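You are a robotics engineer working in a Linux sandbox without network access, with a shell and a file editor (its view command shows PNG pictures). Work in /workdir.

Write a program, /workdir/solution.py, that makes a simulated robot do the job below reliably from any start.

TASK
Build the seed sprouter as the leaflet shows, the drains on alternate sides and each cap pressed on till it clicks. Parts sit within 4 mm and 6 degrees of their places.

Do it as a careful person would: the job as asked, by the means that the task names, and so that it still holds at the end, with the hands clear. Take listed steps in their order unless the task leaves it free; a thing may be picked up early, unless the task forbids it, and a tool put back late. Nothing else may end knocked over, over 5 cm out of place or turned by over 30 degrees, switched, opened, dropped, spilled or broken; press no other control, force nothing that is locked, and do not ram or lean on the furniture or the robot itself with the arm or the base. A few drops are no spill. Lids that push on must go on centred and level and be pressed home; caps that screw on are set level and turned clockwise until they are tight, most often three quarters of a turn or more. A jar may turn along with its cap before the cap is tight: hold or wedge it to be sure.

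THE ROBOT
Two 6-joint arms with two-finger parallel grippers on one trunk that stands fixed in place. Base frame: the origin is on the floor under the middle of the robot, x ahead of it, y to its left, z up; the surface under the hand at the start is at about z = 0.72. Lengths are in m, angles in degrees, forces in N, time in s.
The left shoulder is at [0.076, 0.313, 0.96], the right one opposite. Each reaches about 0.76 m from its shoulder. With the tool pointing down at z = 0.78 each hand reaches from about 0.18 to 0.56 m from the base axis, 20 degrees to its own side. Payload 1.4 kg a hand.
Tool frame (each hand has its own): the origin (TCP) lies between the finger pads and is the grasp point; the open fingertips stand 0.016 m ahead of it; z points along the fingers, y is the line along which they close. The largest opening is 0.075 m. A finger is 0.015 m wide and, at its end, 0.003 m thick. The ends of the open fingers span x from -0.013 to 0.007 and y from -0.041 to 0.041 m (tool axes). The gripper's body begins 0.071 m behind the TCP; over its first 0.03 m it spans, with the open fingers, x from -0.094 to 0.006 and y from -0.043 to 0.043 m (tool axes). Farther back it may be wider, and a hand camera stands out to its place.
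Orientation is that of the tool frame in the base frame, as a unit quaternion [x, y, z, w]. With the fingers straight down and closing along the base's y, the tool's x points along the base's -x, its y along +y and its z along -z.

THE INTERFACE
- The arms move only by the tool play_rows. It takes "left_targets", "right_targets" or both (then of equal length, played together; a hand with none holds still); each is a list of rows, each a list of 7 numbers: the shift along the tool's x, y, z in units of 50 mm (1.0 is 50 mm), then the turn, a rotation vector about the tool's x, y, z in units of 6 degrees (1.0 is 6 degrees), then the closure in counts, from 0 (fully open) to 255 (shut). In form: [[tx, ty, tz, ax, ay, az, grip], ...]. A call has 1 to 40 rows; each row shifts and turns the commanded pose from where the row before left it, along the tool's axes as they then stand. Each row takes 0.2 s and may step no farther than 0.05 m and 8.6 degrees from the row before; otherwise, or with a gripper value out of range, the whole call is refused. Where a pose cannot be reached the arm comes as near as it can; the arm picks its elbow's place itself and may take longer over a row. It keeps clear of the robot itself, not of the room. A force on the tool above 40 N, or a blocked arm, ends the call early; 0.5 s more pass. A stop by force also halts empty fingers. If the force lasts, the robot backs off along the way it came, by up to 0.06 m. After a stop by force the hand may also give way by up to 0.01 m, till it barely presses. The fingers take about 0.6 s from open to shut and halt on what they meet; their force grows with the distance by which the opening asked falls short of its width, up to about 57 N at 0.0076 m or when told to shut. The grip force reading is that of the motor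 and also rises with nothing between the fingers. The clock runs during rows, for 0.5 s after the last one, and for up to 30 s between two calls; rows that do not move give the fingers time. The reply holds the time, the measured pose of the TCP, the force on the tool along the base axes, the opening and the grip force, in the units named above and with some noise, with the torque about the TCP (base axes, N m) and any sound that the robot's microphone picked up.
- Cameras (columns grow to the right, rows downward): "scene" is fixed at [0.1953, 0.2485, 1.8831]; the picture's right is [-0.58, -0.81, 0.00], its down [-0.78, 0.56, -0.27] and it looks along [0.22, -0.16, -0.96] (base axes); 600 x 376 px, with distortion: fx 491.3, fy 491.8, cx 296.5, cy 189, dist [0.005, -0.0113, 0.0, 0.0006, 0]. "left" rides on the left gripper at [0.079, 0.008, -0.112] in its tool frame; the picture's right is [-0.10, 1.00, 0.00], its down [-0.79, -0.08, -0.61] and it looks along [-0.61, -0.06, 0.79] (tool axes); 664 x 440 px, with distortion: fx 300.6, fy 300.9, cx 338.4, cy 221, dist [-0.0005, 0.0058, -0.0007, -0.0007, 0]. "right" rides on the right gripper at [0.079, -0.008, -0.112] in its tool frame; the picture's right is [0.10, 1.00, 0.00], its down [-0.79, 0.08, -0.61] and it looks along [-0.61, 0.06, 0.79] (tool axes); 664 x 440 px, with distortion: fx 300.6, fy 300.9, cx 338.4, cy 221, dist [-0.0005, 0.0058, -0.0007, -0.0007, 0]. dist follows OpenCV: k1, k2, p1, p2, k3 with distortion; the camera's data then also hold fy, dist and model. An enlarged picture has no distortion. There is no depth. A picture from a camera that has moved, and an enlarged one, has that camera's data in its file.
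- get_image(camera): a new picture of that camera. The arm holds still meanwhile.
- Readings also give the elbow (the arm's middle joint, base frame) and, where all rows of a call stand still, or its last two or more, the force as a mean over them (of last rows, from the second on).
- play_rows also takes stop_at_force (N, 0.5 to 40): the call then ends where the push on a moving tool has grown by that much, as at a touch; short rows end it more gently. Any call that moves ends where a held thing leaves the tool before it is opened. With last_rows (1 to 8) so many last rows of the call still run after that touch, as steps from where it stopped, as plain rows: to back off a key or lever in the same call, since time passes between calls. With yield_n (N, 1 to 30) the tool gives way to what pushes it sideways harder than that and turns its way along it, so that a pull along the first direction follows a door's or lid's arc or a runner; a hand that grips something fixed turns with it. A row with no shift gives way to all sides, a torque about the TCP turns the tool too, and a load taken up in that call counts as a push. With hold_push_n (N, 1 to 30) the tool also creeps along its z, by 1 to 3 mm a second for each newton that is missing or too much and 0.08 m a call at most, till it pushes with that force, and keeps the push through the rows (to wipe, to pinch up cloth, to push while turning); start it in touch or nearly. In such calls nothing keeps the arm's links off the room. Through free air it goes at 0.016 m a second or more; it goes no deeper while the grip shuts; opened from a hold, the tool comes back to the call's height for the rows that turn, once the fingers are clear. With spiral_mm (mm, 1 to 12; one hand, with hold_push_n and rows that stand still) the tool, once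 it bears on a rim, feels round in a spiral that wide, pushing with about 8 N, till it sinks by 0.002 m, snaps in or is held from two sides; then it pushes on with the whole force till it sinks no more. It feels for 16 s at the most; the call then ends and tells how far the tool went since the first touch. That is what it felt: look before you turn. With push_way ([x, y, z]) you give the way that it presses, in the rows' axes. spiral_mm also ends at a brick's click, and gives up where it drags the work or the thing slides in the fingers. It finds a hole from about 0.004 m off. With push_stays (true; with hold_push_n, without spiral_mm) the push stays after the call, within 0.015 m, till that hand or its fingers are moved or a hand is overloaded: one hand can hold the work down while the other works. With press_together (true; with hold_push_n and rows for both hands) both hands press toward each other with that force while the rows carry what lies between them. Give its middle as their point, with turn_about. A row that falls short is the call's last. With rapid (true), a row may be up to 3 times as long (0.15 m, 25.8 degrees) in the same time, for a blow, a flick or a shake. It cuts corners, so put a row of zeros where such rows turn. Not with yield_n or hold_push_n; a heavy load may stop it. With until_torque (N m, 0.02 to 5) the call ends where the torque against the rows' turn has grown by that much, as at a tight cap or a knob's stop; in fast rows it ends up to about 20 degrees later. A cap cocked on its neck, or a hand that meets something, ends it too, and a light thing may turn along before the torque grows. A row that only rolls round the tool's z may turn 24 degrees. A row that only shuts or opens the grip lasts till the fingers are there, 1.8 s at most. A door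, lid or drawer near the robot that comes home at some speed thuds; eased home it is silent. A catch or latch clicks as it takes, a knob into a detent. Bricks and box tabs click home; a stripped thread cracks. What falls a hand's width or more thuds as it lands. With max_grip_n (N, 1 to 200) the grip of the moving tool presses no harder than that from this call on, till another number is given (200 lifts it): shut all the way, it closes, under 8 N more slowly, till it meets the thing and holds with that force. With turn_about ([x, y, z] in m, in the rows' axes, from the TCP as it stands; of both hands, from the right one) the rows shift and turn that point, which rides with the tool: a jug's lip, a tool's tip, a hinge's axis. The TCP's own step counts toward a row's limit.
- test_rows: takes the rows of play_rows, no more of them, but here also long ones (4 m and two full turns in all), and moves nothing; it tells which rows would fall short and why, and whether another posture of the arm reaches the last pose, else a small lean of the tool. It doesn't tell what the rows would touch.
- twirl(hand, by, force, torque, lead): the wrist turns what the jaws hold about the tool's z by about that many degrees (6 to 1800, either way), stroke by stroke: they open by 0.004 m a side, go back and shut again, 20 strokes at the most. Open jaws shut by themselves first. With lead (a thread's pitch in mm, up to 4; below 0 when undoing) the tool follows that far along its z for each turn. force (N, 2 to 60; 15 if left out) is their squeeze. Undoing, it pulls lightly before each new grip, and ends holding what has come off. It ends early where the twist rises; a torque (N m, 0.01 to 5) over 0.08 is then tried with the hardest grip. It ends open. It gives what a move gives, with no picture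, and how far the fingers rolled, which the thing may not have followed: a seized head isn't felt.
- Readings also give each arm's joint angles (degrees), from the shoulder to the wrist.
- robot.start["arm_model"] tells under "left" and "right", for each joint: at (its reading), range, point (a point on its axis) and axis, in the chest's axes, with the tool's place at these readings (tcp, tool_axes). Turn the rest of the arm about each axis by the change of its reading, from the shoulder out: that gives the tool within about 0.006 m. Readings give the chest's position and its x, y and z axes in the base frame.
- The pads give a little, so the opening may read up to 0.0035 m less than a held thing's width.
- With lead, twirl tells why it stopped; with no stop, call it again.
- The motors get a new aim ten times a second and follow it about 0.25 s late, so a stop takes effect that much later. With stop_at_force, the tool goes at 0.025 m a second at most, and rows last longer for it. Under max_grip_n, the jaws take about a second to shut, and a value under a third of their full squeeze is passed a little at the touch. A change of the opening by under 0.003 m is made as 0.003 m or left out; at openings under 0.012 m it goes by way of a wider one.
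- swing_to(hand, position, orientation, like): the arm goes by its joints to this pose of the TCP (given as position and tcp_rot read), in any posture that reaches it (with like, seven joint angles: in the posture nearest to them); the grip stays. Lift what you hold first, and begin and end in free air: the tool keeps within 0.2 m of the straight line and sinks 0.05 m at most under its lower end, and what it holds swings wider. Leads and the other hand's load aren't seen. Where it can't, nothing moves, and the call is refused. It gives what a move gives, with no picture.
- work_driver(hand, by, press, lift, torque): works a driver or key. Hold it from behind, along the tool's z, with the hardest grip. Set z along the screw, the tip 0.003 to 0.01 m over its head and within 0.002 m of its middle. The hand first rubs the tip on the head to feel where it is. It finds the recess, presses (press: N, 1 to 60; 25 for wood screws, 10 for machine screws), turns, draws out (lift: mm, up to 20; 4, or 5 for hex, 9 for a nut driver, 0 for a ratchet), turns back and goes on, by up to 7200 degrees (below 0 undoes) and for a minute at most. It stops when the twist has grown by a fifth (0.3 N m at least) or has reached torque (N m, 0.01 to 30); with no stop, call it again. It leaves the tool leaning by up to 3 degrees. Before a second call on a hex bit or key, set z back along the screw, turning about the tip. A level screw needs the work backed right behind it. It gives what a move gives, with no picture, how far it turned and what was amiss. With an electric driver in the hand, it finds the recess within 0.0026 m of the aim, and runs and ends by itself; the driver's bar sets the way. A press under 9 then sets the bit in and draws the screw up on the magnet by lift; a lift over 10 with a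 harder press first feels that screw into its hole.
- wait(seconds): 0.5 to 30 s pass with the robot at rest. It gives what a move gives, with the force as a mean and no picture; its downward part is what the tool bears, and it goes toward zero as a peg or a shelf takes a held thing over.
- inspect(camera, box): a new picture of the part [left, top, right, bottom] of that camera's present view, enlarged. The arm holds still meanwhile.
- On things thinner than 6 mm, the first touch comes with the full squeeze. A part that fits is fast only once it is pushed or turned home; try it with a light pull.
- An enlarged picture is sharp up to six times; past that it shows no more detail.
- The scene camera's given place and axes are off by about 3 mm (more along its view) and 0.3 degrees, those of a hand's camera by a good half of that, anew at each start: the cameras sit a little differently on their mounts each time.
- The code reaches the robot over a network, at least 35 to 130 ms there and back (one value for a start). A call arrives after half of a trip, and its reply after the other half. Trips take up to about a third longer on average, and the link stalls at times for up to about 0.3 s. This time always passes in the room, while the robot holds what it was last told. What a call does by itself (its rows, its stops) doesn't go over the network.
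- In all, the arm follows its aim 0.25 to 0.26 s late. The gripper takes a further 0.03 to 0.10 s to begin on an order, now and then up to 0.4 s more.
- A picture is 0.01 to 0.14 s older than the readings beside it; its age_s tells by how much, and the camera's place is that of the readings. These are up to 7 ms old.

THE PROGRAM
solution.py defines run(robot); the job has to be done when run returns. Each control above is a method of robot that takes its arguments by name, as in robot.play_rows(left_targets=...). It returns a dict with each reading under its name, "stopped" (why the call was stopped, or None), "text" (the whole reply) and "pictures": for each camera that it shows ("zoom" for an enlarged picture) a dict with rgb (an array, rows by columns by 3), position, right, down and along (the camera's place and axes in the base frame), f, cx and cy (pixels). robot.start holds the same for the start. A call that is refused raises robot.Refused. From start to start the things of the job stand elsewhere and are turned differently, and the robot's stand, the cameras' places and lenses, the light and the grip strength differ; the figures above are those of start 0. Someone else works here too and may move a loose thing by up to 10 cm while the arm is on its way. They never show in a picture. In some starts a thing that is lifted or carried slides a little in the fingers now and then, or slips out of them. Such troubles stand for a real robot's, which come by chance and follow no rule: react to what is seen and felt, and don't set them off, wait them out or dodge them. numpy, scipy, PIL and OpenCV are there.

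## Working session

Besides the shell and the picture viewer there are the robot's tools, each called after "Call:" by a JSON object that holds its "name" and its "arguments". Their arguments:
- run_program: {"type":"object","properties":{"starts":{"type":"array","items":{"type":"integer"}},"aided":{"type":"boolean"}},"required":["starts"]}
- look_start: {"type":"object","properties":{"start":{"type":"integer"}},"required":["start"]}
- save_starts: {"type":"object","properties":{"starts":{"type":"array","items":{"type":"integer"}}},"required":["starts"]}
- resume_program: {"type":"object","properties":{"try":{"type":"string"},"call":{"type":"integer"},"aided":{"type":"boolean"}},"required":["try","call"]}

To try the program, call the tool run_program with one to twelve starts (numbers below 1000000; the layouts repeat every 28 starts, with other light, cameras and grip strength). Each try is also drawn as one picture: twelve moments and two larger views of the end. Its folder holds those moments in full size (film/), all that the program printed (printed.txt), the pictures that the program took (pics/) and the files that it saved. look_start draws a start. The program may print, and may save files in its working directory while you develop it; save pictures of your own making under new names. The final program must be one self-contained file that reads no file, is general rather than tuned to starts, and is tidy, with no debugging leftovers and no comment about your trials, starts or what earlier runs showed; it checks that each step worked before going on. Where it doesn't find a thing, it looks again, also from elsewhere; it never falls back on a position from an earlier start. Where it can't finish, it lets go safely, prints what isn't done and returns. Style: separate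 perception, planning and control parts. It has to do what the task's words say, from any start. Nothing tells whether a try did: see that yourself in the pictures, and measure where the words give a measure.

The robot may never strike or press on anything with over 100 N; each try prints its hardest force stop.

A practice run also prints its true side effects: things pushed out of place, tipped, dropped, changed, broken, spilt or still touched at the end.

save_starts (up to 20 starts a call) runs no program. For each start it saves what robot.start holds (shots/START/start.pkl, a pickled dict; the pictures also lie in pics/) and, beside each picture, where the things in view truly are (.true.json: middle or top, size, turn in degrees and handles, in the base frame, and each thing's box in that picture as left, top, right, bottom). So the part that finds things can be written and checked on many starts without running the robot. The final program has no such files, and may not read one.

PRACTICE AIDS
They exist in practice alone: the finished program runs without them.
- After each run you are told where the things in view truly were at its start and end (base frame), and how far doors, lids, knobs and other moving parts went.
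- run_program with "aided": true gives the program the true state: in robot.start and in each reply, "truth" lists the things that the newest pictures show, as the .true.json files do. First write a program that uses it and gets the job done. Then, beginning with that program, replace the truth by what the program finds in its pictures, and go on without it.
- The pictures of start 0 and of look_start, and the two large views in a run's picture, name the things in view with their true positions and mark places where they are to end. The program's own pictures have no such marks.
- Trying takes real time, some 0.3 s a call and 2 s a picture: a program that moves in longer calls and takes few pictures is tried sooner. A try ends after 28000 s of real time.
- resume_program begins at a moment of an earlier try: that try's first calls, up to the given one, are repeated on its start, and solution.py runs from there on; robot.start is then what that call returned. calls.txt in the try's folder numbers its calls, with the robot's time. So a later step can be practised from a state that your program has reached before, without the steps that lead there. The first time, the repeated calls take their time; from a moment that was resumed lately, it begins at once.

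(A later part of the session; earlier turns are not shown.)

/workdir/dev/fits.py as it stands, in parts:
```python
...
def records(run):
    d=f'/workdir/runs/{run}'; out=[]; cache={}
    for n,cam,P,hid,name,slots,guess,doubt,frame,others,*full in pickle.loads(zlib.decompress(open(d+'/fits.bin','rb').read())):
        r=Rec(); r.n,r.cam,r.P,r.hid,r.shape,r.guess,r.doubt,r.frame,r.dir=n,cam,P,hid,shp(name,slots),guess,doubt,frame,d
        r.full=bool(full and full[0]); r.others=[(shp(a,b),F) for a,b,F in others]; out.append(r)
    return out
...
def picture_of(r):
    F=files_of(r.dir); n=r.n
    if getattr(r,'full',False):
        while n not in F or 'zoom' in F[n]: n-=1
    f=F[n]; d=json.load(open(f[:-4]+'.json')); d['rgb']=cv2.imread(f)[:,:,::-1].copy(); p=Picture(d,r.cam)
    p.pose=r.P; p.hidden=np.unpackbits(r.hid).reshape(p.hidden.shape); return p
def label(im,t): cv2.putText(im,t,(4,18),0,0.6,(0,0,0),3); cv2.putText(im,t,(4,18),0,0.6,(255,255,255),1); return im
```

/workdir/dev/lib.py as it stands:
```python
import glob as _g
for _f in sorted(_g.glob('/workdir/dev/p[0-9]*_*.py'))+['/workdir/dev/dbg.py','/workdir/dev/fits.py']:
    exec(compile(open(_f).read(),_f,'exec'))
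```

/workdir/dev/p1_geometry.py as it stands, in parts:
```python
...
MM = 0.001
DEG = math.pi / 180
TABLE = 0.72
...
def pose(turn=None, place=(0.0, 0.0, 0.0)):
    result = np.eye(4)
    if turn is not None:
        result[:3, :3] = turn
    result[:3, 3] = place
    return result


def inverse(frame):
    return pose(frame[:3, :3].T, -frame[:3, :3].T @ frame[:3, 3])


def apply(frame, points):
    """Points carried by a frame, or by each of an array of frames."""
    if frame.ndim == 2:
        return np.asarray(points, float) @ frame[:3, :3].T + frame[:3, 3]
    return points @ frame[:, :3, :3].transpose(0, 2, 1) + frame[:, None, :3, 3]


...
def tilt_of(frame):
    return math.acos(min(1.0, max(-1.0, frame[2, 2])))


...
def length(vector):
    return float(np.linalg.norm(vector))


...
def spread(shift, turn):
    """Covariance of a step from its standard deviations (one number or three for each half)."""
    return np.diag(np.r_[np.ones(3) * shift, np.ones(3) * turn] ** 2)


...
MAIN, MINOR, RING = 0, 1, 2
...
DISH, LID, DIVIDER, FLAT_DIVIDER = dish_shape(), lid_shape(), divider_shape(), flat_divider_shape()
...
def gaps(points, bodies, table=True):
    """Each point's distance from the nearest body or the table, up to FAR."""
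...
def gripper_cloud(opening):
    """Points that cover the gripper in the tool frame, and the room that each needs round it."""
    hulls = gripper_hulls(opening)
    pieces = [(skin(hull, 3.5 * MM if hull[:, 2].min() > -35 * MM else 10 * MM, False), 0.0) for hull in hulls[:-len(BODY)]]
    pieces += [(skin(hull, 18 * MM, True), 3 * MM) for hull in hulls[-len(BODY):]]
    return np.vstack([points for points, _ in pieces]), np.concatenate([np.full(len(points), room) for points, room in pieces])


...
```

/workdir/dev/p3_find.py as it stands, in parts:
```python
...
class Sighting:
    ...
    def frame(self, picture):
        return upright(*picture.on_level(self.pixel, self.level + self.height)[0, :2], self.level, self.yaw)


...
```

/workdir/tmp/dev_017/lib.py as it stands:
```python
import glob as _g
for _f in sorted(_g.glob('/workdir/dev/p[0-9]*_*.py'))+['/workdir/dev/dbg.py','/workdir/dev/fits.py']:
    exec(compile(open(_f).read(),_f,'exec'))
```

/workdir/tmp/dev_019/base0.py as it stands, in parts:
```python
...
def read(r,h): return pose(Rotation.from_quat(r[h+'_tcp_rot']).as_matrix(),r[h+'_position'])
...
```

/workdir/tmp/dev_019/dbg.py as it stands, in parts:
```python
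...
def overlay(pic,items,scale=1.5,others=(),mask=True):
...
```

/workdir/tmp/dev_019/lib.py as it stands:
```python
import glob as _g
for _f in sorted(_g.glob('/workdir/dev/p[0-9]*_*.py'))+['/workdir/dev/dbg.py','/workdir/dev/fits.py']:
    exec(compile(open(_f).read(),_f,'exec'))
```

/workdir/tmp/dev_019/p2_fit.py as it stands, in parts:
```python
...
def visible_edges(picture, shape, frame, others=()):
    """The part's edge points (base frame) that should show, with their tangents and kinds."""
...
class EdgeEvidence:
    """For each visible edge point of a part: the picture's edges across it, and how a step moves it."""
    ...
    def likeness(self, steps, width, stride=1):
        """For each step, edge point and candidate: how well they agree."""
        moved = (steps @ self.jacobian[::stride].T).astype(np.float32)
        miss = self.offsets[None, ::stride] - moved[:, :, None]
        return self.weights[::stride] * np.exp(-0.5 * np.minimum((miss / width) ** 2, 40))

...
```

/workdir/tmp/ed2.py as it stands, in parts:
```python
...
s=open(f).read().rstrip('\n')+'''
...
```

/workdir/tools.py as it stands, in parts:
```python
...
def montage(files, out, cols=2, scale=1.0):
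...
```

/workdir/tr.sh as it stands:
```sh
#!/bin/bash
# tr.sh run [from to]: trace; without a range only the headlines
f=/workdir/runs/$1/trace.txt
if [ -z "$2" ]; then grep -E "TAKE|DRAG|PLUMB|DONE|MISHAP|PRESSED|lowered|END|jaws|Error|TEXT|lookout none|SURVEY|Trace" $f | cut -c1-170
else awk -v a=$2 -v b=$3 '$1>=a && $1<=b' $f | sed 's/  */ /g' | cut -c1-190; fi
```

```bash
cd /workdir && ./tr.sh 020_start7 228 247 | cut -c1-170; cat dev/show.py dev/pv.py
```

```text
 228 230.2 fit l x6.0 siphon cap n86 m0.53 0.00 r0.00 s0.53 [-0.3 1.1 -0.1|-0.0 -0.0 0.0] sd [4.0 4.0 1.1|0.4 0.4 3.0]
 228 230.2 fit l x6.0 siphon cap n72 m0.57 0.45 r0.00 s0.53 [-2.8 -1.7 -0.0|0.0 0.0 -0.0] sd [4.1 4.1 1.5|0.4 0.4 10.4]
 228 230.2 fit l x6.0 siphon cap n75 m0.43 0.56 r0.00 s0.48 [0.6 1.7 -0.5|0.0 -0.0 3.6] sd [4.1 4.1 1.5|0.4 0.4 10.4]
 228 230.2 fit l x6.0 siphon cap n85 m0.64 0.38 r0.00 s0.55 [3.0 2.2 -0.8|0.0 -0.0 3.8] sd [4.1 4.1 1.5|0.4 0.4 10.4]
 228 230.2 fit l x6.0 siphon cap n86 m0.44 0.56 r0.00 s0.48 [3.3 0.9 0.3|0.1 -0.0 -2.1] sd [4.1 4.1 1.5|0.4 0.4 10.4]
 228 230.2 fit l x6.0 siphon cap n93 m0.53 0.57 r0.00 s0.54 [4.1 -0.2 -0.6|0.1 0.0 26.6] sd [4.1 4.1 1.5|0.4 0.4 10.4]
 228 230.2 fit l x6.0 siphon cap n93 m0.80 0.93 r0.00 s0.84 [-0.2 -0.6 1.3|-0.1 -0.1 2.5] sd [4.1 4.1 1.5|0.4 0.4 10.4]
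 228 230.2 fit l x6.0 siphon cap n87 m0.53 0.00 r0.00 s0.53 [-2.1 -2.6 -0.3|-0.0 0.0 -17.7] sd [4.1 4.1 1.5|0.4 0.4 10.4]
 228 230.2 fit l x6.0 siphon cap n77 m0.49 0.00 r0.00 s0.49 [0.1 3.0 -0.2|-0.0 0.0 -3.9] sd [4.1 4.1 1.5|0.4 0.4 10.4]
 228 230.2 fit l x6.0 siphon cap n86 m0.52 0.00 r0.00 s0.52 [-4.6 -1.2 -0.3|0.0 -0.0 2.8] sd [4.1 4.1 1.5|0.4 0.4 10.4]
 228 230.2 fit l x6.0 siphon cap n86 m0.48 0.00 r0.00 s0.48 [3.6 0.3 -0.0|0.0 -0.0 -6.8] sd [4.1 4.1 1.5|0.4 0.4 10.4]
 228 230.2 fit l x6.0 siphon cap n76 m0.47 0.00 r0.00 s0.47 [-3.7 -0.2 -0.3|-0.1 -0.0 14.8] sd [4.1 4.1 1.5|0.4 0.4 10.4]
 228 230.2 fit l x6.0 siphon cap n87 m0.90 0.00 r0.00 s0.90 [-0.5 -0.8 0.4|-0.1 -0.1 3.0] sd [4.1 4.1 1.5|0.4 0.4 10.4]
 228 230.2 fit l x6.0 siphon cap n76 m0.51 0.50 r0.00 s0.51 [0.7 3.1 0.2|0.0 0.0 -21.7] sd [4.1 4.1 1.5|0.4 0.4 10.4]
 228 230.2 ADD siphon cap (501,216,9.9 y-57.0 t89.9)
 228 230.2 TAKE siphon cap (501,216,9.9 y-57.0 t89.7) left lean 100 cost 14.5 RELAY
 229 247.3 play l 2 d=0.0 g139 (494.4 121.1 139.0) F [0.8, -0.9, -0.2] o=33.9 
 230 250.9 play l 14 d=108.2 g139 (508.4 209.5 94.4) F [-5.8, 1.8, 0.4] o=33.9 
 231 250.9 fit l x5.2 siphon cap n74 m0.89 0.68 r0.00 s0.82 [0.9 2.0 -1.3|0.3 0.2 0.6] sd [2.8 2.6 3.6|3.4 4.9 1.5]
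 231 250.9 fit l x5.2 siphon cap n74 m0.89 0.68 r0.00 s0.82 [0.9 2.1 -1.1|0.3 0.2 0.6] sd [5.1 5.0 3.6|3.4 4.9 1.5]
 232 250.9 fit s x6.2 seed tray n111 m0.96 0.71 r0.81 s0.86 [-0.0 -0.1 -0.0|0.0 -0.0 -0.0] sd [0.5 1.1 0.6|0.2 0.2 0.2]
 232 250.9 fit s x6.2 seed tray n111 m0.96 0.71 r0.81 s0.86 [-0.1 -0.2 0.0|0.0 -0.0 -0.0] sd [4.3 4.4 0.7|0.3 0.3 2.8]
 233 250.9 fit l x5.8 siphon cap n86 m0.87 0.00 r0.00 s0.87 [0.4 0.4 0.4|-0.0 0.1 -0.0] sd [1.5 1.7 1.9|0.6 0.6 0.6]
 233 250.9 fit l x5.8 siphon cap n86 m0.88 0.00 r0.00 s0.88 [0.4 0.3 0.4|-0.1 0.1 0.0] sd [4.5 4.6 1.9|0.6 0.6 0.6]
 234 250.9 fit l x6.0 siphon cap n48 m0.92 0.00 r0.00 s0.92 [0.2 0.2 0.2|-0.1 0.0 0.1] sd [1.3 1.0 1.7|0.5 0.5 0.6]
 235 253.8 play l 8 d=41.8 g139 (511.0 211.0 52.3) F [0.8, -0.8, 1.8] o=33.9 
 236 253.8 fit l x4.6 siphon cap n59 m0.93 0.66 r0.00 s0.84 [0.0 0.1 -0.1|0.0 0.0 -0.2] sd [1.3 1.3 1.8|3.3 4.8 1.0]
 236 253.8 fit l x4.6 siphon cap n59 m0.93 0.66 r0.00 s0.84 [-0.0 0.2 -0.1|0.0 0.0 -0.2] sd [4.4 4.4 1.8|3.3 4.8 1.0]
 237 255.9 play l 7 d=30.5 g139 (511.0 212.8 36.5) F [-3.8, 8.5, 27.6] o=33.9 
 238 257.0 play l 3 d=16.0 g139 (512.1 213.1 40.4) F [4.1, 3.1, 8.7] o=33.9 
 238 257.0 MISHAP the left hand has met something on its way down
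 239 259.0 play l 7 d=55.0 g139 (510.2 211.5 88.3) F [0.2, 0.3, -2.4] o=33.9 
 239 259.0 TAKE siphon cap (501,217,8.8 y-56.9 t89.8) left lean 90 cost 14.8 RELAY
 240 274.2 play l 3 d=6.3 g139 (511.3 207.3 97.6) F [-7.8, 2.3, 0.3] o=33.9 
 241 274.2 fit l x5.7 siphon cap n88 m0.93 0.73 r0.00 s0.86 [-0.2 -0.4 0.1|0.3 0.2 0.0] sd [2.0 2.0 2.1|3.2 4.8 1.0]
 241 274.2 fit l x5.7 siphon cap n88 m0.93 0.72 r0.00 s0.86 [-0.2 -0.4 0.0|0.3 0.2 0.0] sd [4.7 4.7 2.1|3.2 4.8 1.0]
 242 274.2 fit s x6.2 seed tray n111 m0.95 0.72 r0.83 s0.86 [-0.9 -0.0 0.1|-0.0 -0.0 -0.5] sd [0.5 1.1 0.6|0.2 0.2 0.2]
 242 274.2 fit s x6.2 seed tray n111 m0.96 0.73 r0.83 s0.87 [-0.9 0.0 0.0|0.0 -0.0 -0.6] sd [4.3 4.4 0.7|0.3 0.3 2.8]
 243 274.2 fit l x6.0 siphon cap n86 m0.86 0.00 r0.00 s0.86 [0.1 -0.1 1.0|0.2 0.1 -0.1] sd [1.0 1.1 1.7|0.6 0.5 0.6]
 243 274.2 fit l x6.0 siphon cap n86 m0.86 0.00 r0.00 s0.86 [0.1 -0.1 0.9|0.2 0.1 0.0] sd [4.4 4.4 1.7|0.6 0.6 0.6]
 244 274.2 fit s x6.2 siphon cap n87 m0.88 0.00 r0.00 s0.88 [-0.2 0.3 -0.1|-0.0 -0.0 0.0] sd [1.1 1.3 0.7|0.3 0.3 0.3]
 244 274.2 fit s x6.2 siphon cap n87 m0.88 0.00 r0.00 s0.88 [-0.1 0.4 -0.1|-0.0 -0.0 0.0] sd [4.4 4.4 0.8|0.3 0.3 0.4]
 245 277.2 play l 8 d=42.9 g139 (510.6 210.5 59.9) F [-0.1, 1.3, 7.3] o=33.9 
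 246 278.3 play l 3 d=16.0 g139 (510.9 210.5 67.2) F [-1.0, 0.5, -1.9] o=33.9 
 246 278.3 MISHAP the left hand has met something on its way down
 247 280.3 play l 7 d=55.0 g139 (511.3 209.9 122.2) F [-0.5, -0.9, -1.2] o=33.9 
 247 280.3 TAKE siphon cap (501,217,8.7 y-56.8 t89.9) left lean 90 cost 13.8 RELAY
from lib import *
# show.py run scale cols n n n..
R=records(sys.argv[1]); ims=[]
for n in sys.argv[4:]:
    k=int(n.split(':')[1]) if ':' in n else 0
    r=[r for r in R if r.n==int(n.split(':')[0])][k]; p=picture_of(r)
    ims.append(label(overlay(p,[(r.shape,r.frame)],float(sys.argv[2]),r.others),'%s %s'%(n,r.cam)))
montage(ims,'/workdir/tmp/a.png',int(sys.argv[3]))
# pv.py run scale cols n.. : plain pictures by call number
from lib import *
F=files_of('/workdir/runs/'+sys.argv[1]); ims=[]
for n in sys.argv[4:]:
    k=min(c for c in F if c>=int(n)); im=cv2.imread(F[k]); ims.append(label(cv2.resize(im,(int(664*float(sys.argv[2])),int(440*float(sys.argv[2]))),interpolation=cv2.INTER_AREA),'%d %s'%(k,F[k].split('_')[-1][:-4])))
montage(ims,'/workdir/tmp/a.png',int(sys.argv[3]))
```

```bash
cd /workdir/dev && cat fits.py dbg.py | head -80; rm -f ../tmp/a.png; python3 pv.py 020_start7 0.8 3 231 236 242 && cp ../tmp/a.png ../tmp/b.png
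```

```text
import zlib
BY={s.name:s for s in (FLAT_DIVIDER,SEED_TRAY,WATER_TRAY,DISH,LID,DIVIDER,SIPHON_CAP,VENT_CAP)}
def shp(n,slots): return holder_shape(tuple(slots)) if slots is not None else BY[n]
class Rec: pass
def records(run):
    d=f'/workdir/runs/{run}'; out=[]; cache={}
    for n,cam,P,hid,name,slots,guess,doubt,frame,others,*full in pickle.loads(zlib.decompress(open(d+'/fits.bin','rb').read())):
        r=Rec(); r.n,r.cam,r.P,r.hid,r.shape,r.guess,r.doubt,r.frame,r.dir=n,cam,P,hid,shp(name,slots),guess,doubt,frame,d
        r.full=bool(full and full[0]); r.others=[(shp(a,b),F) for a,b,F in others]; out.append(r)
    return out
@functools.lru_cache(None)
def files_of(d):
    calls=[int(l.split()[0]) for l in open(d+'/calls.txt') if l.split()[-1] in ('get_image','inspect')]
    fs=sorted((f for f in glob.glob(d+'/pics/*.png') if not os.path.basename(f).startswith('000')),key=lambda f:int(os.path.basename(f).split('_')[0]))
    return dict(zip(calls,fs))
def picture_of(r):
    F=files_of(r.dir); n=r.n
    if getattr(r,'full',False):
        while n not in F or 'zoom' in F[n]: n-=1
    f=F[n]; d=json.load(open(f[:-4]+'.json')); d['rgb']=cv2.imread(f)[:,:,::-1].copy(); p=Picture(d,r.cam)
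    p.pose=r.P; p.hidden=np.unpackbits(r.hid).reshape(p.hidden.shape); return p
def label(im,t): cv2.putText(im,t,(4,18),0,0.6,(0,0,0),3); cv2.putText(im,t,(4,18),0,0.6,(255,255,255),1); return im
import glob, json, pickle, sys, os, time
def load(run,n):
    f=glob.glob(f'/workdir/runs/{run}/pics/{n:03d}_*.png')[0]
    d=json.load(open(f[:-4]+'.json')); d['rgb']=cv2.imread(f)[:,:,::-1].copy()
    return Picture(d,f.split('_')[-1][:-4])
def overlay(pic,items,scale=1.5,others=(),mask=True):
    im=pic.rgb[:,:,::-1].copy()
    if mask:
        e=cv2.morphologyEx(pic.hidden,cv2.MORPH_GRADIENT,np.ones((2,2),np.uint8))>0; im[e]=(255,255,0)
    im=cv2.resize(im,None,fx=scale,fy=scale,interpolation=cv2.INTER_CUBIC)
    for shape,T in items:
        P,_,K=visible_edges(pic,shape,T,others)
        for u,k in zip(pic.project(P),K):
            cv2.circle(im,tuple(np.round(((u+0.5)*scale-0.5)*16).astype(int).tolist()),14,[(255,0,255),(255,60,0),(0,0,160)][k],-1,cv2.LINE_AA,4)
    return im
def fmt(step): return '[%s] mm [%s] deg'%(' '.join('%5.1f'%x for x in step[:3]/MM),' '.join('%5.2f'%x for x in step[3:]/DEG))
def truth_pose(t):
    return upright(t['centre'][0],t['centre'][1],t['foot_top_z'][0],t['yaw']*DEG)
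SHAPES={'green seed tray':SEED_TRAY,'blue water tray':WATER_TRAY,'white drip dish':DISH,'sprouter lid':LID,'red siphon cap':SIPHON_CAP,'yellow vent cap':VENT_CAP,'white tray divider':DIVIDER,'divider holder':holder_shape(HOLDER_SLOTS)}
sys.path.insert(0,'/workdir')
from tools import montage
def scatter(panels,cols=3,size=(380,300),path='/workdir/tmp/a.png'):
    ims=[]
    for title,series in panels:
        im=np.full((size[1],size[0],3),255,np.uint8); allp=np.vstack([np.c_[x,y] for x,y in series]); lo,hi=allp.min(0),allp.max(0); hi=np.maximum(hi,lo+1e-9)
        f=lambda p:tuple(int(v) for v in (20+(p[0]-lo[0])/(hi[0]-lo[0])*(size[0]-40),size[1]-20-(p[1]-lo[1])/(hi[1]-lo[1])*(size[1]-50)))
        cv2.line(im,f((lo[0],0)),f((hi[0],0)),(200,200,200)); cv2.line(im,f((0,lo[1])),f((0,hi[1])),(200,200,200))
        for k,(x,y) in enumerate(series):
            for p in zip(x,y): cv2.circle(im,f(p),2,[(200,0,0),(0,0,220),(0,150,0),(0,150,200),(150,0,150),(0,0,0)][k%6],-1)
        cv2.putText(im,'%s x %.3g..%.3g y %.3g..%.3g'%(title,lo[0],hi[0],lo[1],hi[1]),(4,14),0,0.42,(0,0,0),1); ims.append(im)
    montage(ims,path,cols)
```

View /workdir/runs/020_start7/film.png

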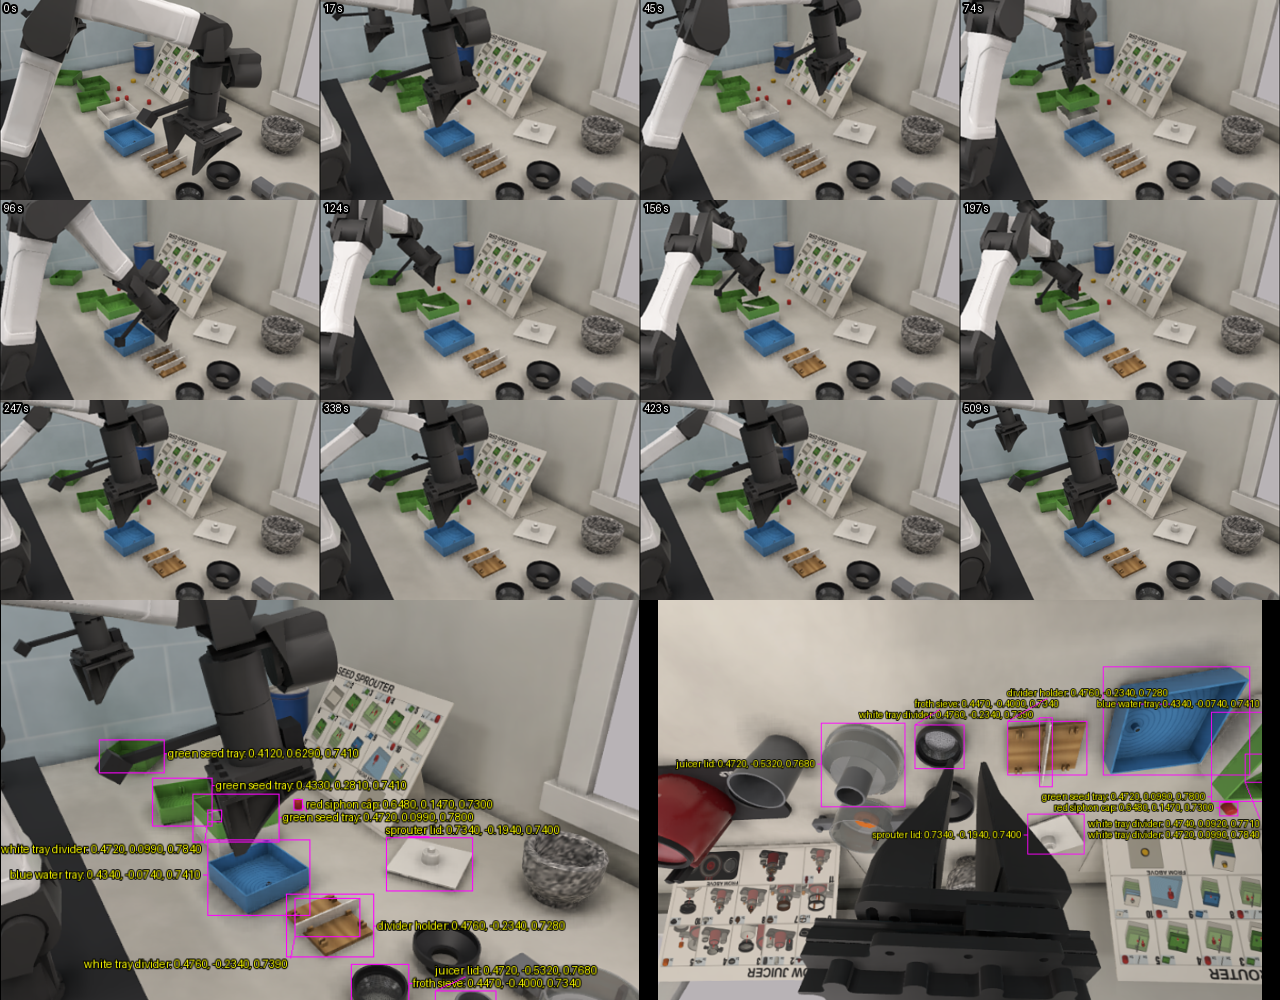

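```bash
cd /workdir/dev && cat > g1.py <<'E'
# g1.py run picture_call play_call... : nearest gripper points to bodies at those plays
from lib import *
run=sys.argv[1]; R=records(run); r=[r for r in R if r.n==int(sys.argv[2])][0]
plays,start=pickle.loads(zlib.decompress(open(r.dir+'/plays.bin','rb').read()))
def rd(rep,h): return pose(Rotation.from_quat(rep[h+'_tcp_rot']).as_matrix(),rep[h+'_position'])
h=r.cam; p0=[p for p in plays if p[0]<r.n][-1][2]; pic=picture_of(r); err=r.P@inverse(pic.read_pose)
for n in map(int,sys.argv[3:]):
    rep=[p for p in plays if p[0]==n][0][2]; T=err@rd(rep,h); pts,room=gripper_cloud(round(rep[h+'_opening'],3))
    print(n,'tcp',np.round(T[:3,3],3),'z',np.round(T[:3,2],2),'x',np.round(T[:3,0],2),rep[h+'_force'],rep[h+'_torque'],rep[h+'_joint angles'])
    for sh,F in r.others+[(r.shape,r.frame)]:
        g=gaps(apply(T,pts),[(sh,F)],False); i=g.argmin()
        if g[i]<0.03: print('   ',sh.name,np.round(F[:3,3],3),'gap %.1f'%(g[i]/MM),'at tool',np.round(pts[i]/MM))
    print('    table %.1f'%((apply(T,pts)[:,2].min()-TABLE)/MM))
E
python3 g1.py 020_start7 236 235 237; python3 g1.py 020_start7 241 245;  cd ..; ./tr.sh 020_start0 347 366 | grep -v ' fit ' | cut -c1-150
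```

```text
235 tcp [0.51  0.211 0.77 ] z [ 0.1  -0.15 -0.98] x [-0.54  0.82 -0.18] [0.8, -0.8, 1.8] [0.03, 0.02, 0.0] [13.1, 54.1, 0.0, 72.6, 48.0, 84.4, -47.7]
    seed tray [0.432 0.28  0.72 ] gap 4.9 at tool [  6. -22.   5.]
    drip dish [0.47 0.1  0.72] gap 23.0 at tool [-17. -25.  -5.]
    seed tray [0.471 0.1   0.759] gap 6.0 at tool [-33. -34. -30.]
    siphon cap [0.501 0.217 0.729] gap 18.2 at tool [  6. -17.  16.]
    table 33.1
237 tcp [0.51  0.212 0.754] z [ 0.09 -0.17 -0.98] x [-0.54  0.82 -0.19] [-3.8, 8.5, 27.6] [-1.9, -0.14, -0.13] [12.6, 56.0, 0.0, 72.8, 46.3, 83.3, -48.3]
    seed tray [0.432 0.28  0.72 ] gap 0.9 at tool [  7. -26.  -8.]
    drip dish [0.47 0.1  0.72] gap 17.1 at tool [-24. -29. -16.]
    seed tray [0.471 0.1   0.759] gap 0.8 at tool [-39. -36. -34.]
    siphon cap [0.501 0.217 0.729] gap 6.0 at tool [  6. -17.  16.]
    table 16.9
245 tcp [0.51  0.209 0.776] z [-0.01  0.01 -1.  ] x [-0.55  0.84  0.01] [-0.1, 1.3, 7.3] [-0.37, 0.02, 0.02] [15.8, 62.8, 0.0, 55.5, 64.2, 92.0, -45.5]
    seed tray [0.432 0.28  0.72 ] gap 5.4 at tool [  6. -20.  13.]
    drip dish [0.47 0.1  0.72] gap 22.3 at tool [-17. -25.  -5.]
    seed tray [0.471 0.1   0.759] gap 1.3 at tool [-31. -33. -27.]
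    siphon cap [0.501 0.216 0.729] gap 24.0 at tool [ -4. -17.  16.]
    table 39.5
 347 428.1 ADD seed tray (435,207,0.0 y105.9 t0.0)
 347 428.1 TAKE siphon cap (480,318,8.8 y-84.3 t87.7) left lean 80 cost 16.0 RELAY
 348 451.7 play l 2 d=0.0 g139 (446.9 277.4 72.1) F [1.4, -0.3, -0.1] o=33.9 
 349 456.7 play l 21 d=66.7 g139 (483.4 303.0 95.7) F [-3.2, 0.8, -0.3] o=33.9 
 354 459.6 play l 8 d=41.7 g139 (482.2 304.4 54.3) F [-0.3, 0.0, 1.3] o=33.9 
 356 461.8 play l 7 d=30.8 g139 (480.5 313.1 33.4) F [-0.8, 1.2, 13.9] o=34.2 
 357 462.9 play l 3 d=16.0 g139 (482.4 308.5 38.2) F [0.7, 0.0, -0.3] o=33.9 
 357 462.9 MISHAP the left hand has met something on its way down
 358 464.9 play l 7 d=55.0 g139 (483.8 306.7 92.2) F [0.0, 0.7, -1.6] o=33.9 
 358 464.9 TAKE siphon cap (480,318,8.4 y-84.1 t87.7) left lean 56 cost 17.1 RELAY
 359 478.1 play l 7 d=11.8 g139 (485.0 293.0 92.6) F [3.3, -0.1, -1.4] o=33.9 
 363 480.6 play l 7 d=39.1 g139 (485.4 293.5 54.3) F [-2.7, 1.3, 0.8] o=33.9 
 365 482.7 play l 7 d=31.9 g139 (482.8 300.9 42.2) F [-1.9, -3.4, 14.9] o=34.2 
 366 483.9 play l 3 d=16.0 g139 (481.3 301.7 45.5) F [4.5, -1.5, 3.4] o=34.2 
 366 483.9 MISHAP the left hand has met something on its way down
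```

View /workdir/tmp/b.png

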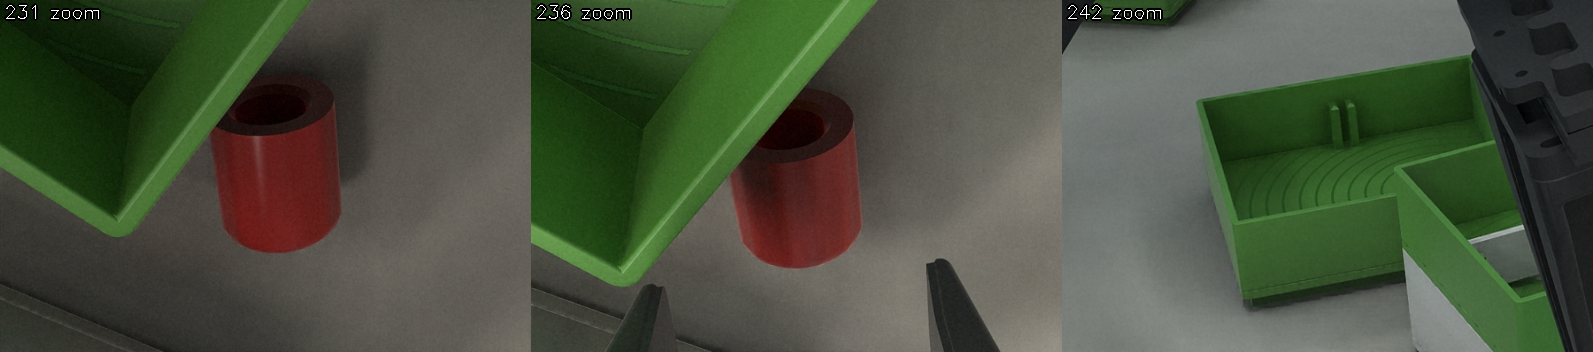

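```bash
cd /workdir && ./tr.sh 020_start9 130 140 | cut -c1-150 | grep -v 'fit s'; ./tr.sh 020_start9 187 267 | grep -E 'bring|MISHAP|LOWER|lowered|held|play l|lookout' | cut -c1-150 | head -70
```

```text
 130 121.5 ADD fallen divider (399,-205,9.7 y36.1 t12.1)
 130 121.5 TAKE fallen divider (399,-206,9.6 y35.7 t12.4) right lean 20 cost 9.5 RELAY
 131 141.8 play r 2 d=0.0 g129 (438.0 -172.5 142.1) F [0.2, 0.7, 0.2] o=37.0 
 132 145.2 play r 14 d=68.7 g129 (409.4 -221.1 102.3) F [2.4, 2.4, -0.5] o=37.0 
 133 145.2 fit r x2.7 fallen divider n17 m0.54 0.00 r0.00 s0.54 [5.8 5.8 -6.8|-1.9 -3.0 -3.6] sd [5.6 10.0 9.9|3.0 3.6 4.0]
 134 145.2 fit r x1.4 water tray n110 m0.89 0.80 r0.41 s0.75 [-0.9 0.7 0.1|-0.2 0.2 -0.2] sd [2.8 3.1 2.1|0.7 0.7 0.6]
 134 145.2 fit r x1.4 water tray n110 m0.89 0.80 r0.41 s0.75 [-0.9 0.7 0.1|-0.2 0.2 -0.2] sd [5.1 5.3 2.1|0.7 0.7 2.9]
 135 145.2 fit r x4.0 divider holder n179 m0.89 0.71 r0.00 s0.83 [-0.7 0.4 -1.3|0.2 0.1 -0.5] sd [1.4 0.8 1.3|0.5 0.5 0.5]
 135 145.2 fit r x4.0 divider holder n179 m0.89 0.73 r0.00 s0.83 [-0.7 0.6 -1.3|0.2 0.1 -0.6] sd [4.5 4.3 1.3|0.5 0.5 2.9]
 137 148.1 play r 8 d=45.8 g129 (410.3 -223.6 58.3) F [0.6, 0.4, 0.6] o=37.0 
 138 148.1 fit r x2.2 fallen divider n15 m0.33 0.00 r0.00 s0.33 [4.0 6.1 -6.7|-0.3 -1.1 -0.8] sd [5.0 9.4 9.7|2.4 3.0 3.3]
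 139 149.9 play r 6 d=21.1 g129 (422.5 -217.9 51.2) F [-0.2, 0.9, 3.4] o=37.0 stopped in row 6 (right hand): the force on the tool passed its limit at
 139 149.9 TEXT stops so far: 1, the hardest at 40 N / stopped in row 6 (right hand): the force on the tool passed its limit at 40 N (the readings are
 139 149.9 MISHAP the right arm was stopped: stopped in row 6 (right hand): the force on the tool passed its limit at 40 N (the readings are from afte
 140 151.9 play r 7 d=55.0 g129 (419.3 -218.7 101.8) F [-0.2, -0.7, -1.5] o=37.0 
 140 151.9 TEXT stops so far: 1, the hardest at 40 N
 140 151.9 TAKE fallen divider (399,-206,9.5 y35.5 t12.6) right lean 10 cost 10.2 RELAY
 188 228.6 play l 2 d=0.0 g194 (288.3 341.2 274.2) F [0.1, -0.4, -0.8] o=18.4 
 189 231.2 play l 10 d=264.5 g194 (318.6 100.5 355.3) F [0.8, 0.7, 0.4] o=18.4 
 193 233.8 play l 8 d=42.1 g194 (320.8 98.2 311.4) F [1.6, -1.1, 1.6] o=18.4 
 195 235.6 play l 6 d=28.2 g194 (319.9 97.6 282.5) F [2.7, -1.9, 1.4] o=18.4 
 197 236.9 play l 2 d=0.0 g255 (320.7 98.8 282.4) F [2.1, -1.3, 1.3] o=1.9 
 200 242.0 play l 8 d=70.0 g255 (321.2 99.0 352.3) F [-1.9, 1.7, -2.9] o=1.9 
 201 242.0 held off plan [0.6 -0.1 -1.0|0.1 -0.1 -0.1]
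 203 250.2 play l 11 d=285.8 g255 (440.3 -54.4 144.1) F [-4.5, 5.5, -1.2] o=1.9 
 204 250.2 lookout [-120. -253. 206.]
 207 257.8 bring to 60.0 from [-0.2 -0.5 63.6|-0.1 0.5 -0.2]
 210 257.8 bring to 45.0 from [0.4 0.2 63.6|-0.0 0.6 -0.1]
 211 260.2 play l 5 d=18.4 g255 (436.7 -54.5 122.6) F [2.5, -2.5, 0.2] o=1.9 
 212 262.2 play l 7 d=4.5 g255 (439.6 -53.7 123.0) F [4.0, -3.5, -0.4] o=1.9 
 215 262.2 bring to 45.0 from [-2.3 0.4 40.1|0.4 0.4 0.2]
 216 264.9 play l 7 d=5.5 g255 (441.5 -55.4 131.0) F [0.9, -0.8, 0.9] o=1.9 
 217 266.6 play l 6 d=3.5 g255 (441.5 -52.5 126.2) F [3.9, -3.8, 0.4] o=1.9 
 219 266.6 bring to 35.0 from [-0.1 1.2 43.7|0.3 -0.1 -0.1]
 220 268.7 play l 5 d=8.8 g255 (442.3 -54.1 120.9) F [-0.8, 1.2, 0.4] o=1.9 
 221 270.4 play l 6 d=3.2 g255 (442.8 -54.1 117.3) F [0.0, 0.6, 0.8] o=1.9 
 223 270.4 bring to 35.0 from [1.3 -0.7 35.4|0.1 -0.3 0.1]
 224 272.7 play l 6 d=1.4 g255 (441.1 -53.0 117.2) F [0.7, -1.2, 1.4] o=1.9 
 225 274.5 play l 6 d=0.7 g255 (442.4 -54.1 117.4) F [0.4, 0.1, 1.5] o=1.9 
 227 274.5 bring to 35.0 from [0.8 -0.6 35.7|0.0 -0.1 0.1]
 228 276.8 play l 6 d=1.2 g255 (441.8 -55.0 115.7) F [-0.3, 0.7, 1.1] o=1.9 
 229 278.5 play l 6 d=1.8 g255 (440.8 -52.4 116.6) F [-1.4, 1.3, -0.1] o=1.9 
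 231 278.5 bring to 35.0 from [-0.5 1.6 34.6|0.4 0.1 -0.1]
 232 280.7 play l 6 d=1.5 g255 (441.2 -53.6 116.9) F [2.1, -2.0, 1.2] o=1.9 
 234 280.7 bring to 25.5 from [-0.2 0.7 34.8|0.4 -0.1 -0.2]
 235 282.8 play l 5 d=9.3 g255 (442.2 -54.1 109.3) F [3.7, -3.1, 5.8] o=1.9 
 236 284.6 play l 6 d=1.8 g255 (441.2 -55.1 108.9) F [3.4, -1.2, 4.9] o=1.9 
 238 284.6 bring to 25.5 from [-0.6 0.2 28.7|0.5 2.1 0.2]
 239 287.0 play l 7 d=2.3 g255 (440.3 -55.2 106.6) F [3.5, -2.8, 4.6] o=1.9 
 240 288.8 play l 6 d=0.9 g255 (441.1 -55.1 106.0) F [-0.4, 1.4, 3.9] o=1.9 
 242 288.8 bring to 25.5 from [-0.2 0.4 26.7|0.9 4.0 0.0]
 243 291.4 play l 8 d=1.8 g255 (440.0 -55.2 107.4) F [0.9, -0.7, 5.6] o=1.9 
 244 293.2 play l 6 d=1.1 g255 (440.3 -53.7 106.6) F [0.7, -0.3, 6.0] o=1.9 
 246 293.2 bring to 25.5 from [-0.5 1.1 27.8|0.9 2.7 0.0]
 247 295.7 play l 7 d=1.7 g255 (439.2 -55.2 105.5) F [0.3, -0.6, 6.1] o=1.9 
 248 297.4 play l 6 d=0.6 g255 (439.0 -55.4 105.4) F [-2.2, 3.8, 4.6] o=1.9 
 250 297.4 MISHAP the divider does not line up
 251 299.9 play l 7 d=55.0 g255 (439.3 -55.4 154.0) F [0.9, -0.3, -1.4] o=1.9 
 253 305.7 play l 2 d=15.1 g255 (437.1 -53.7 138.4) F [3.1, -2.4, -0.6] o=1.9 
 254 305.7 lookout [ -60. -325. 238.]
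 256 310.5 bring to 60.0 from [-2.1 1.4 58.8|0.1 0.0 0.1]
 258 310.5 bring to 45.0 from [-1.3 2.1 57.6|0.5 0.2 0.2]
 259 312.7 play l 5 d=12.7 g255 (439.9 -57.5 130.6) F [-0.3, 0.2, 1.6] o=1.9 
 260 314.4 play l 6 d=5.3 g255 (437.3 -55.2 125.4) F [0.0, -0.2, 1.5] o=1.9 
 262 314.4 bring to 35.0 from [-0.7 0.2 45.2|0.2 -0.1 0.1]
 263 316.5 play l 5 d=10.3 g255 (438.3 -54.9 115.7) F [-0.6, 0.0, 1.6] o=1.9 
 265 316.5 bring to 25.5 from [-0.4 0.2 35.5|0.3 -0.1 0.2]
 266 318.6 play l 5 d=10.0 g255 (438.5 -55.7 108.4) F [-0.7, 0.3, 7.6] o=1.9 
 267 319.8 play l 3 d=16.0 g255 (439.1 -55.1 118.2) F [-0.6, 0.3, -1.8] o=1.9 
 267 319.8 MISHAP the left hand has met something on its way down
```

```bash
cd /workdir/dev && rm -f ../tmp/a.png; python3 - <<'E'
from lib import *
ims=[]
for run,ns in (('020_start9',(130,133,138,200,215,245)),):
    R=records(run)
    for n in ns:
        k=min(r.n for r in R if r.n>=n); rs=[r for r in R if r.n==k]; r=rs[-1] if n<140 else rs[0]
        ims.append(label(overlay(picture_of(r),[(r.shape,r.frame)],0.8,r.others),'%d %s'%(k,r.cam)))
montage(ims,'/workdir/tmp/a.png',3)
E
```

```text
(no output)
```

View /workdir/tmp/a.png

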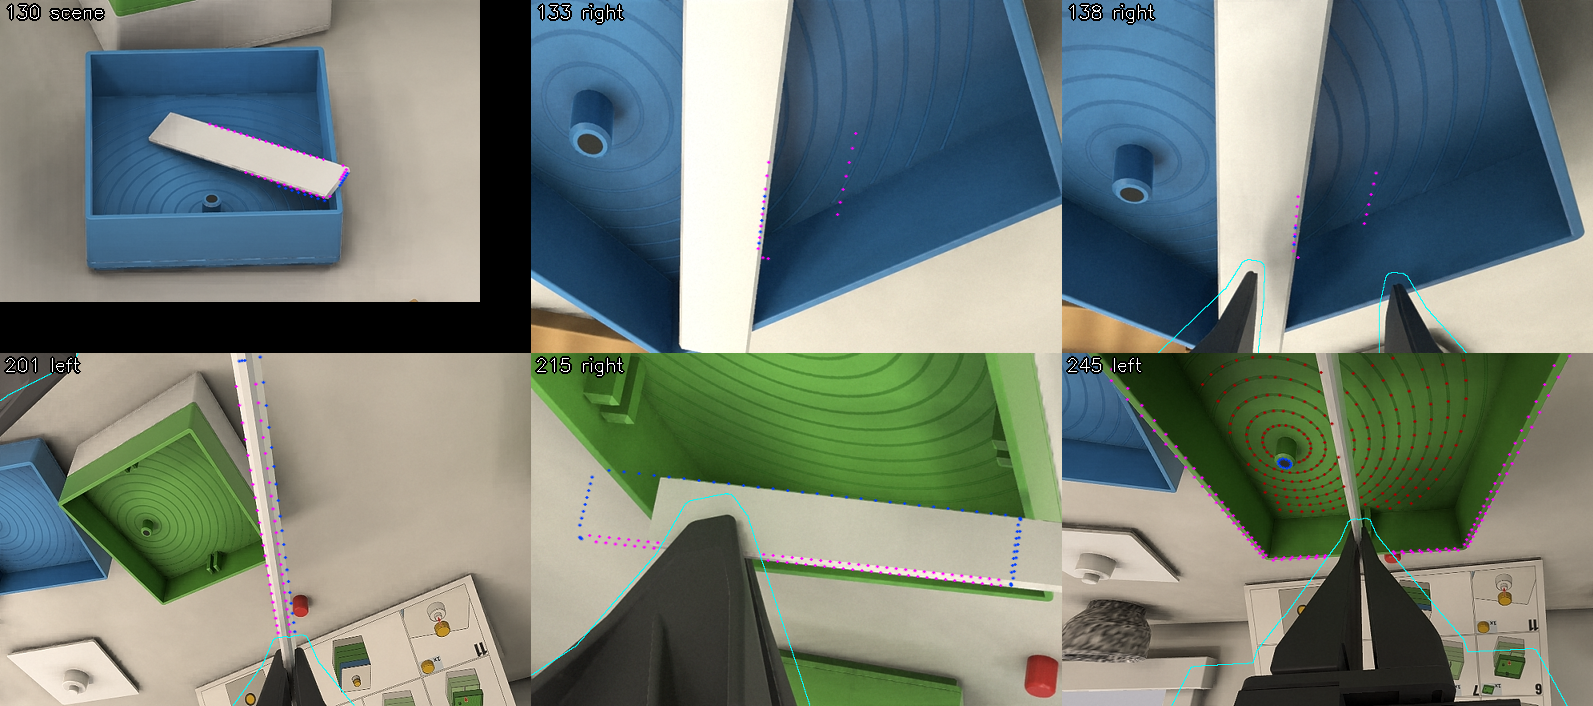

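```bash
cd /workdir/dev && cat > g2.py <<'E'
from lib import *
import re
ims=[]
for run in sys.argv[1:]:
    R=records(run); T=open(f'/workdir/runs/{run}/trace.txt').read()
    for m in re.finditer(r'^ *(\d+) +[\d.]+ ADD (fallen divider) \((-?\d+),(-?\d+),(-?[\d.]+) y(\S+) t(\S+)\)',T,re.M):
        n=int(m[1]); xy=np.array([float(m[3]),float(m[4])])*MM
        rs=[r for r in R if r.n==n and r.shape is FLAT_DIVIDER and not r.full] or [r for r in R if r.n==n and r.shape is FLAT_DIVIDER]
        r=min(rs[::-1],key=lambda r:length(r.frame[:2,3]-xy)+abs(tilt_of(r.frame)/DEG-float(m[7]))*MM*0.3); p=picture_of(r)
        ev=EdgeEvidence(p,r.shape,r.frame,spread(0.3*MM,0.2*DEG),r.others); sup=ev.likeness(np.zeros((1,6)),1.0)[0].max(1)
        P,_,K=visible_edges(p,r.shape,r.frame,r.others); L=apply(inverse(r.frame),P)/MM; s=[]
        for ax,v in ((0,11),(0,-11),(1,61),(1,-61)):
            c=(abs(L[:,ax]-v)<0.1)&(K==MAIN); s.append('%2d:%.2f'%(c.sum(),sup[c].mean() if c.any() else 0))
        print(len(ims),run[4:],n,r.cam[0],m[0][26:],' '.join(s),'main %.2f minor %d:%.2f'%(sup[K==MAIN].mean(),(K==MINOR).sum(),sup[K==MINOR].mean()))
        ims.append(label(cv2.resize(overlay(p,[(r.shape,r.frame)],1,r.others),(330,220),interpolation=cv2.INTER_AREA),str(len(ims))))
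montage(ims,'/workdir/tmp/a.png',5)
E
rm -f ../tmp/a.png; python3 g2.py 020_start{0,2,3,6,7,9,11,13} 2>&1 | grep -v -i warn
```

```text
0 start0 142 r ider (523,-46,0.0 y69.9 t0.0) 30:0.85 30:0.96 12:0.90 12:0.96 main 0.91 minor 42:0.64
1 start0 160 r ider (510,-79,0.0 y70.0 t0.0) 28:0.97 26:0.95  1:0.41  0:0.00 main 0.95 minor 26:0.96
2 start2 146 l ider (478,-169,0.0 y98.1 t0.0) 27:0.95 30:0.97 12:0.80  8:0.98 main 0.94 minor 39:0.63
3 start2 732 r ider (490,-166,-5.5 y99.1 t1.5) 30:0.91 30:0.88 12:0.94 12:0.93 main 0.90 minor 42:0.93
4 start2 774 r ider (503,-290,9.3 y102.7 t0.0) 22:1.00 22:0.97  0:0.00 12:0.99 main 0.98 minor 43:0.95
5 start3 125 s ider (425,-226,29.8 y50.7 t13.5) 30:0.98 30:0.91 12:0.41 12:0.49 main 0.80 minor 31:0.80
6 start3 140 r ider (434,-214,8.4 y57.5 t0.0) 17:0.96 21:0.98  0:0.00 12:0.99 main 0.98 minor 17:0.96
7 start3 520 l ider (434,-212,9.7 y57.3 t0.0) 22:0.97 30:0.99 12:0.99 12:0.97 main 0.98 minor 32:0.81
8 start3 573 l ider (593,-170,8.3 y87.8 t6.1) 23:0.81  0:0.00 12:0.64  0:0.00 main 0.75 minor 35:0.58
9 start3 658 s ider (539,-234,6.0 y-2.5 t8.1)  0:0.00 30:0.99  0:0.00  1:0.29 main 0.97 minor 38:0.88
10 start3 720 r ider (699,-63,46.9 y2.0 t14.0) 30:0.93 30:0.91 12:0.27 12:0.72 main 0.80 minor 42:0.63
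11 start6 116 s ider (914,-248,11.9 y80.5 t15.6) 30:0.41 30:0.89 12:0.98 12:0.99 main 0.75 minor 42:0.84
12 start6 845 l ider (735,46,-3.4 y175.6 t16.8) 24:0.81 27:0.81  0:0.00 12:0.56 main 0.76 minor 36:0.74
13 start7 129 s ider (679,-229,6.2 y30.1 t19.7)  0:0.00 30:0.95  4:0.24 12:0.70 main 0.82 minor 42:0.80
14 start9 130 s ider (399,-205,9.7 y36.1 t12.1) 18:0.99 16:0.90  0:0.00  7:0.92 main 0.95 minor 17:0.92
15 start9 153 r ider (405,-230,24.8 y4.8 t19.4) 25:0.92 29:0.81 10:0.54  0:0.00 main 0.81 minor 24:0.65
16 start9 172 s ider (404,-240,10.9 y7.0 t0.1) 23:0.92 21:0.88  6:0.37 12:0.60 main 0.79 minor 15:0.52
17 start11 155 r ider (448,-28,0.8 y89.9 t3.9) 30:0.96 30:0.92 12:0.80 12:0.64 main 0.87 minor 42:0.73
18 start13 165 l ider (453,57,41.0 y2.7 t10.7)  0:0.00 30:0.97 12:0.70  6:0.31 main 0.82 minor 40:0.83
19 start13 171 l ider (515,112,35.0 y91.4 t18.1) 30:0.89  0:0.00 12:0.94  6:0.49 main 0.85 minor 30:0.90
20 start13 199 l ider (462,63,24.1 y178.4 t18.8) 30:0.89  2:0.10  5:0.54 12:0.84 main 0.81 minor 42:0.87
21 start13 227 l ider (439,68,46.3 y0.9 t21.0) 26:0.77 26:0.90 12:0.68  0:0.00 main 0.81 minor 38:0.76
22 start13 248 l ider (437,69,47.4 y-178.2 t21.3) 25:0.90 26:0.76  0:0.00 12:0.71 main 0.81 minor 38:0.74
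```

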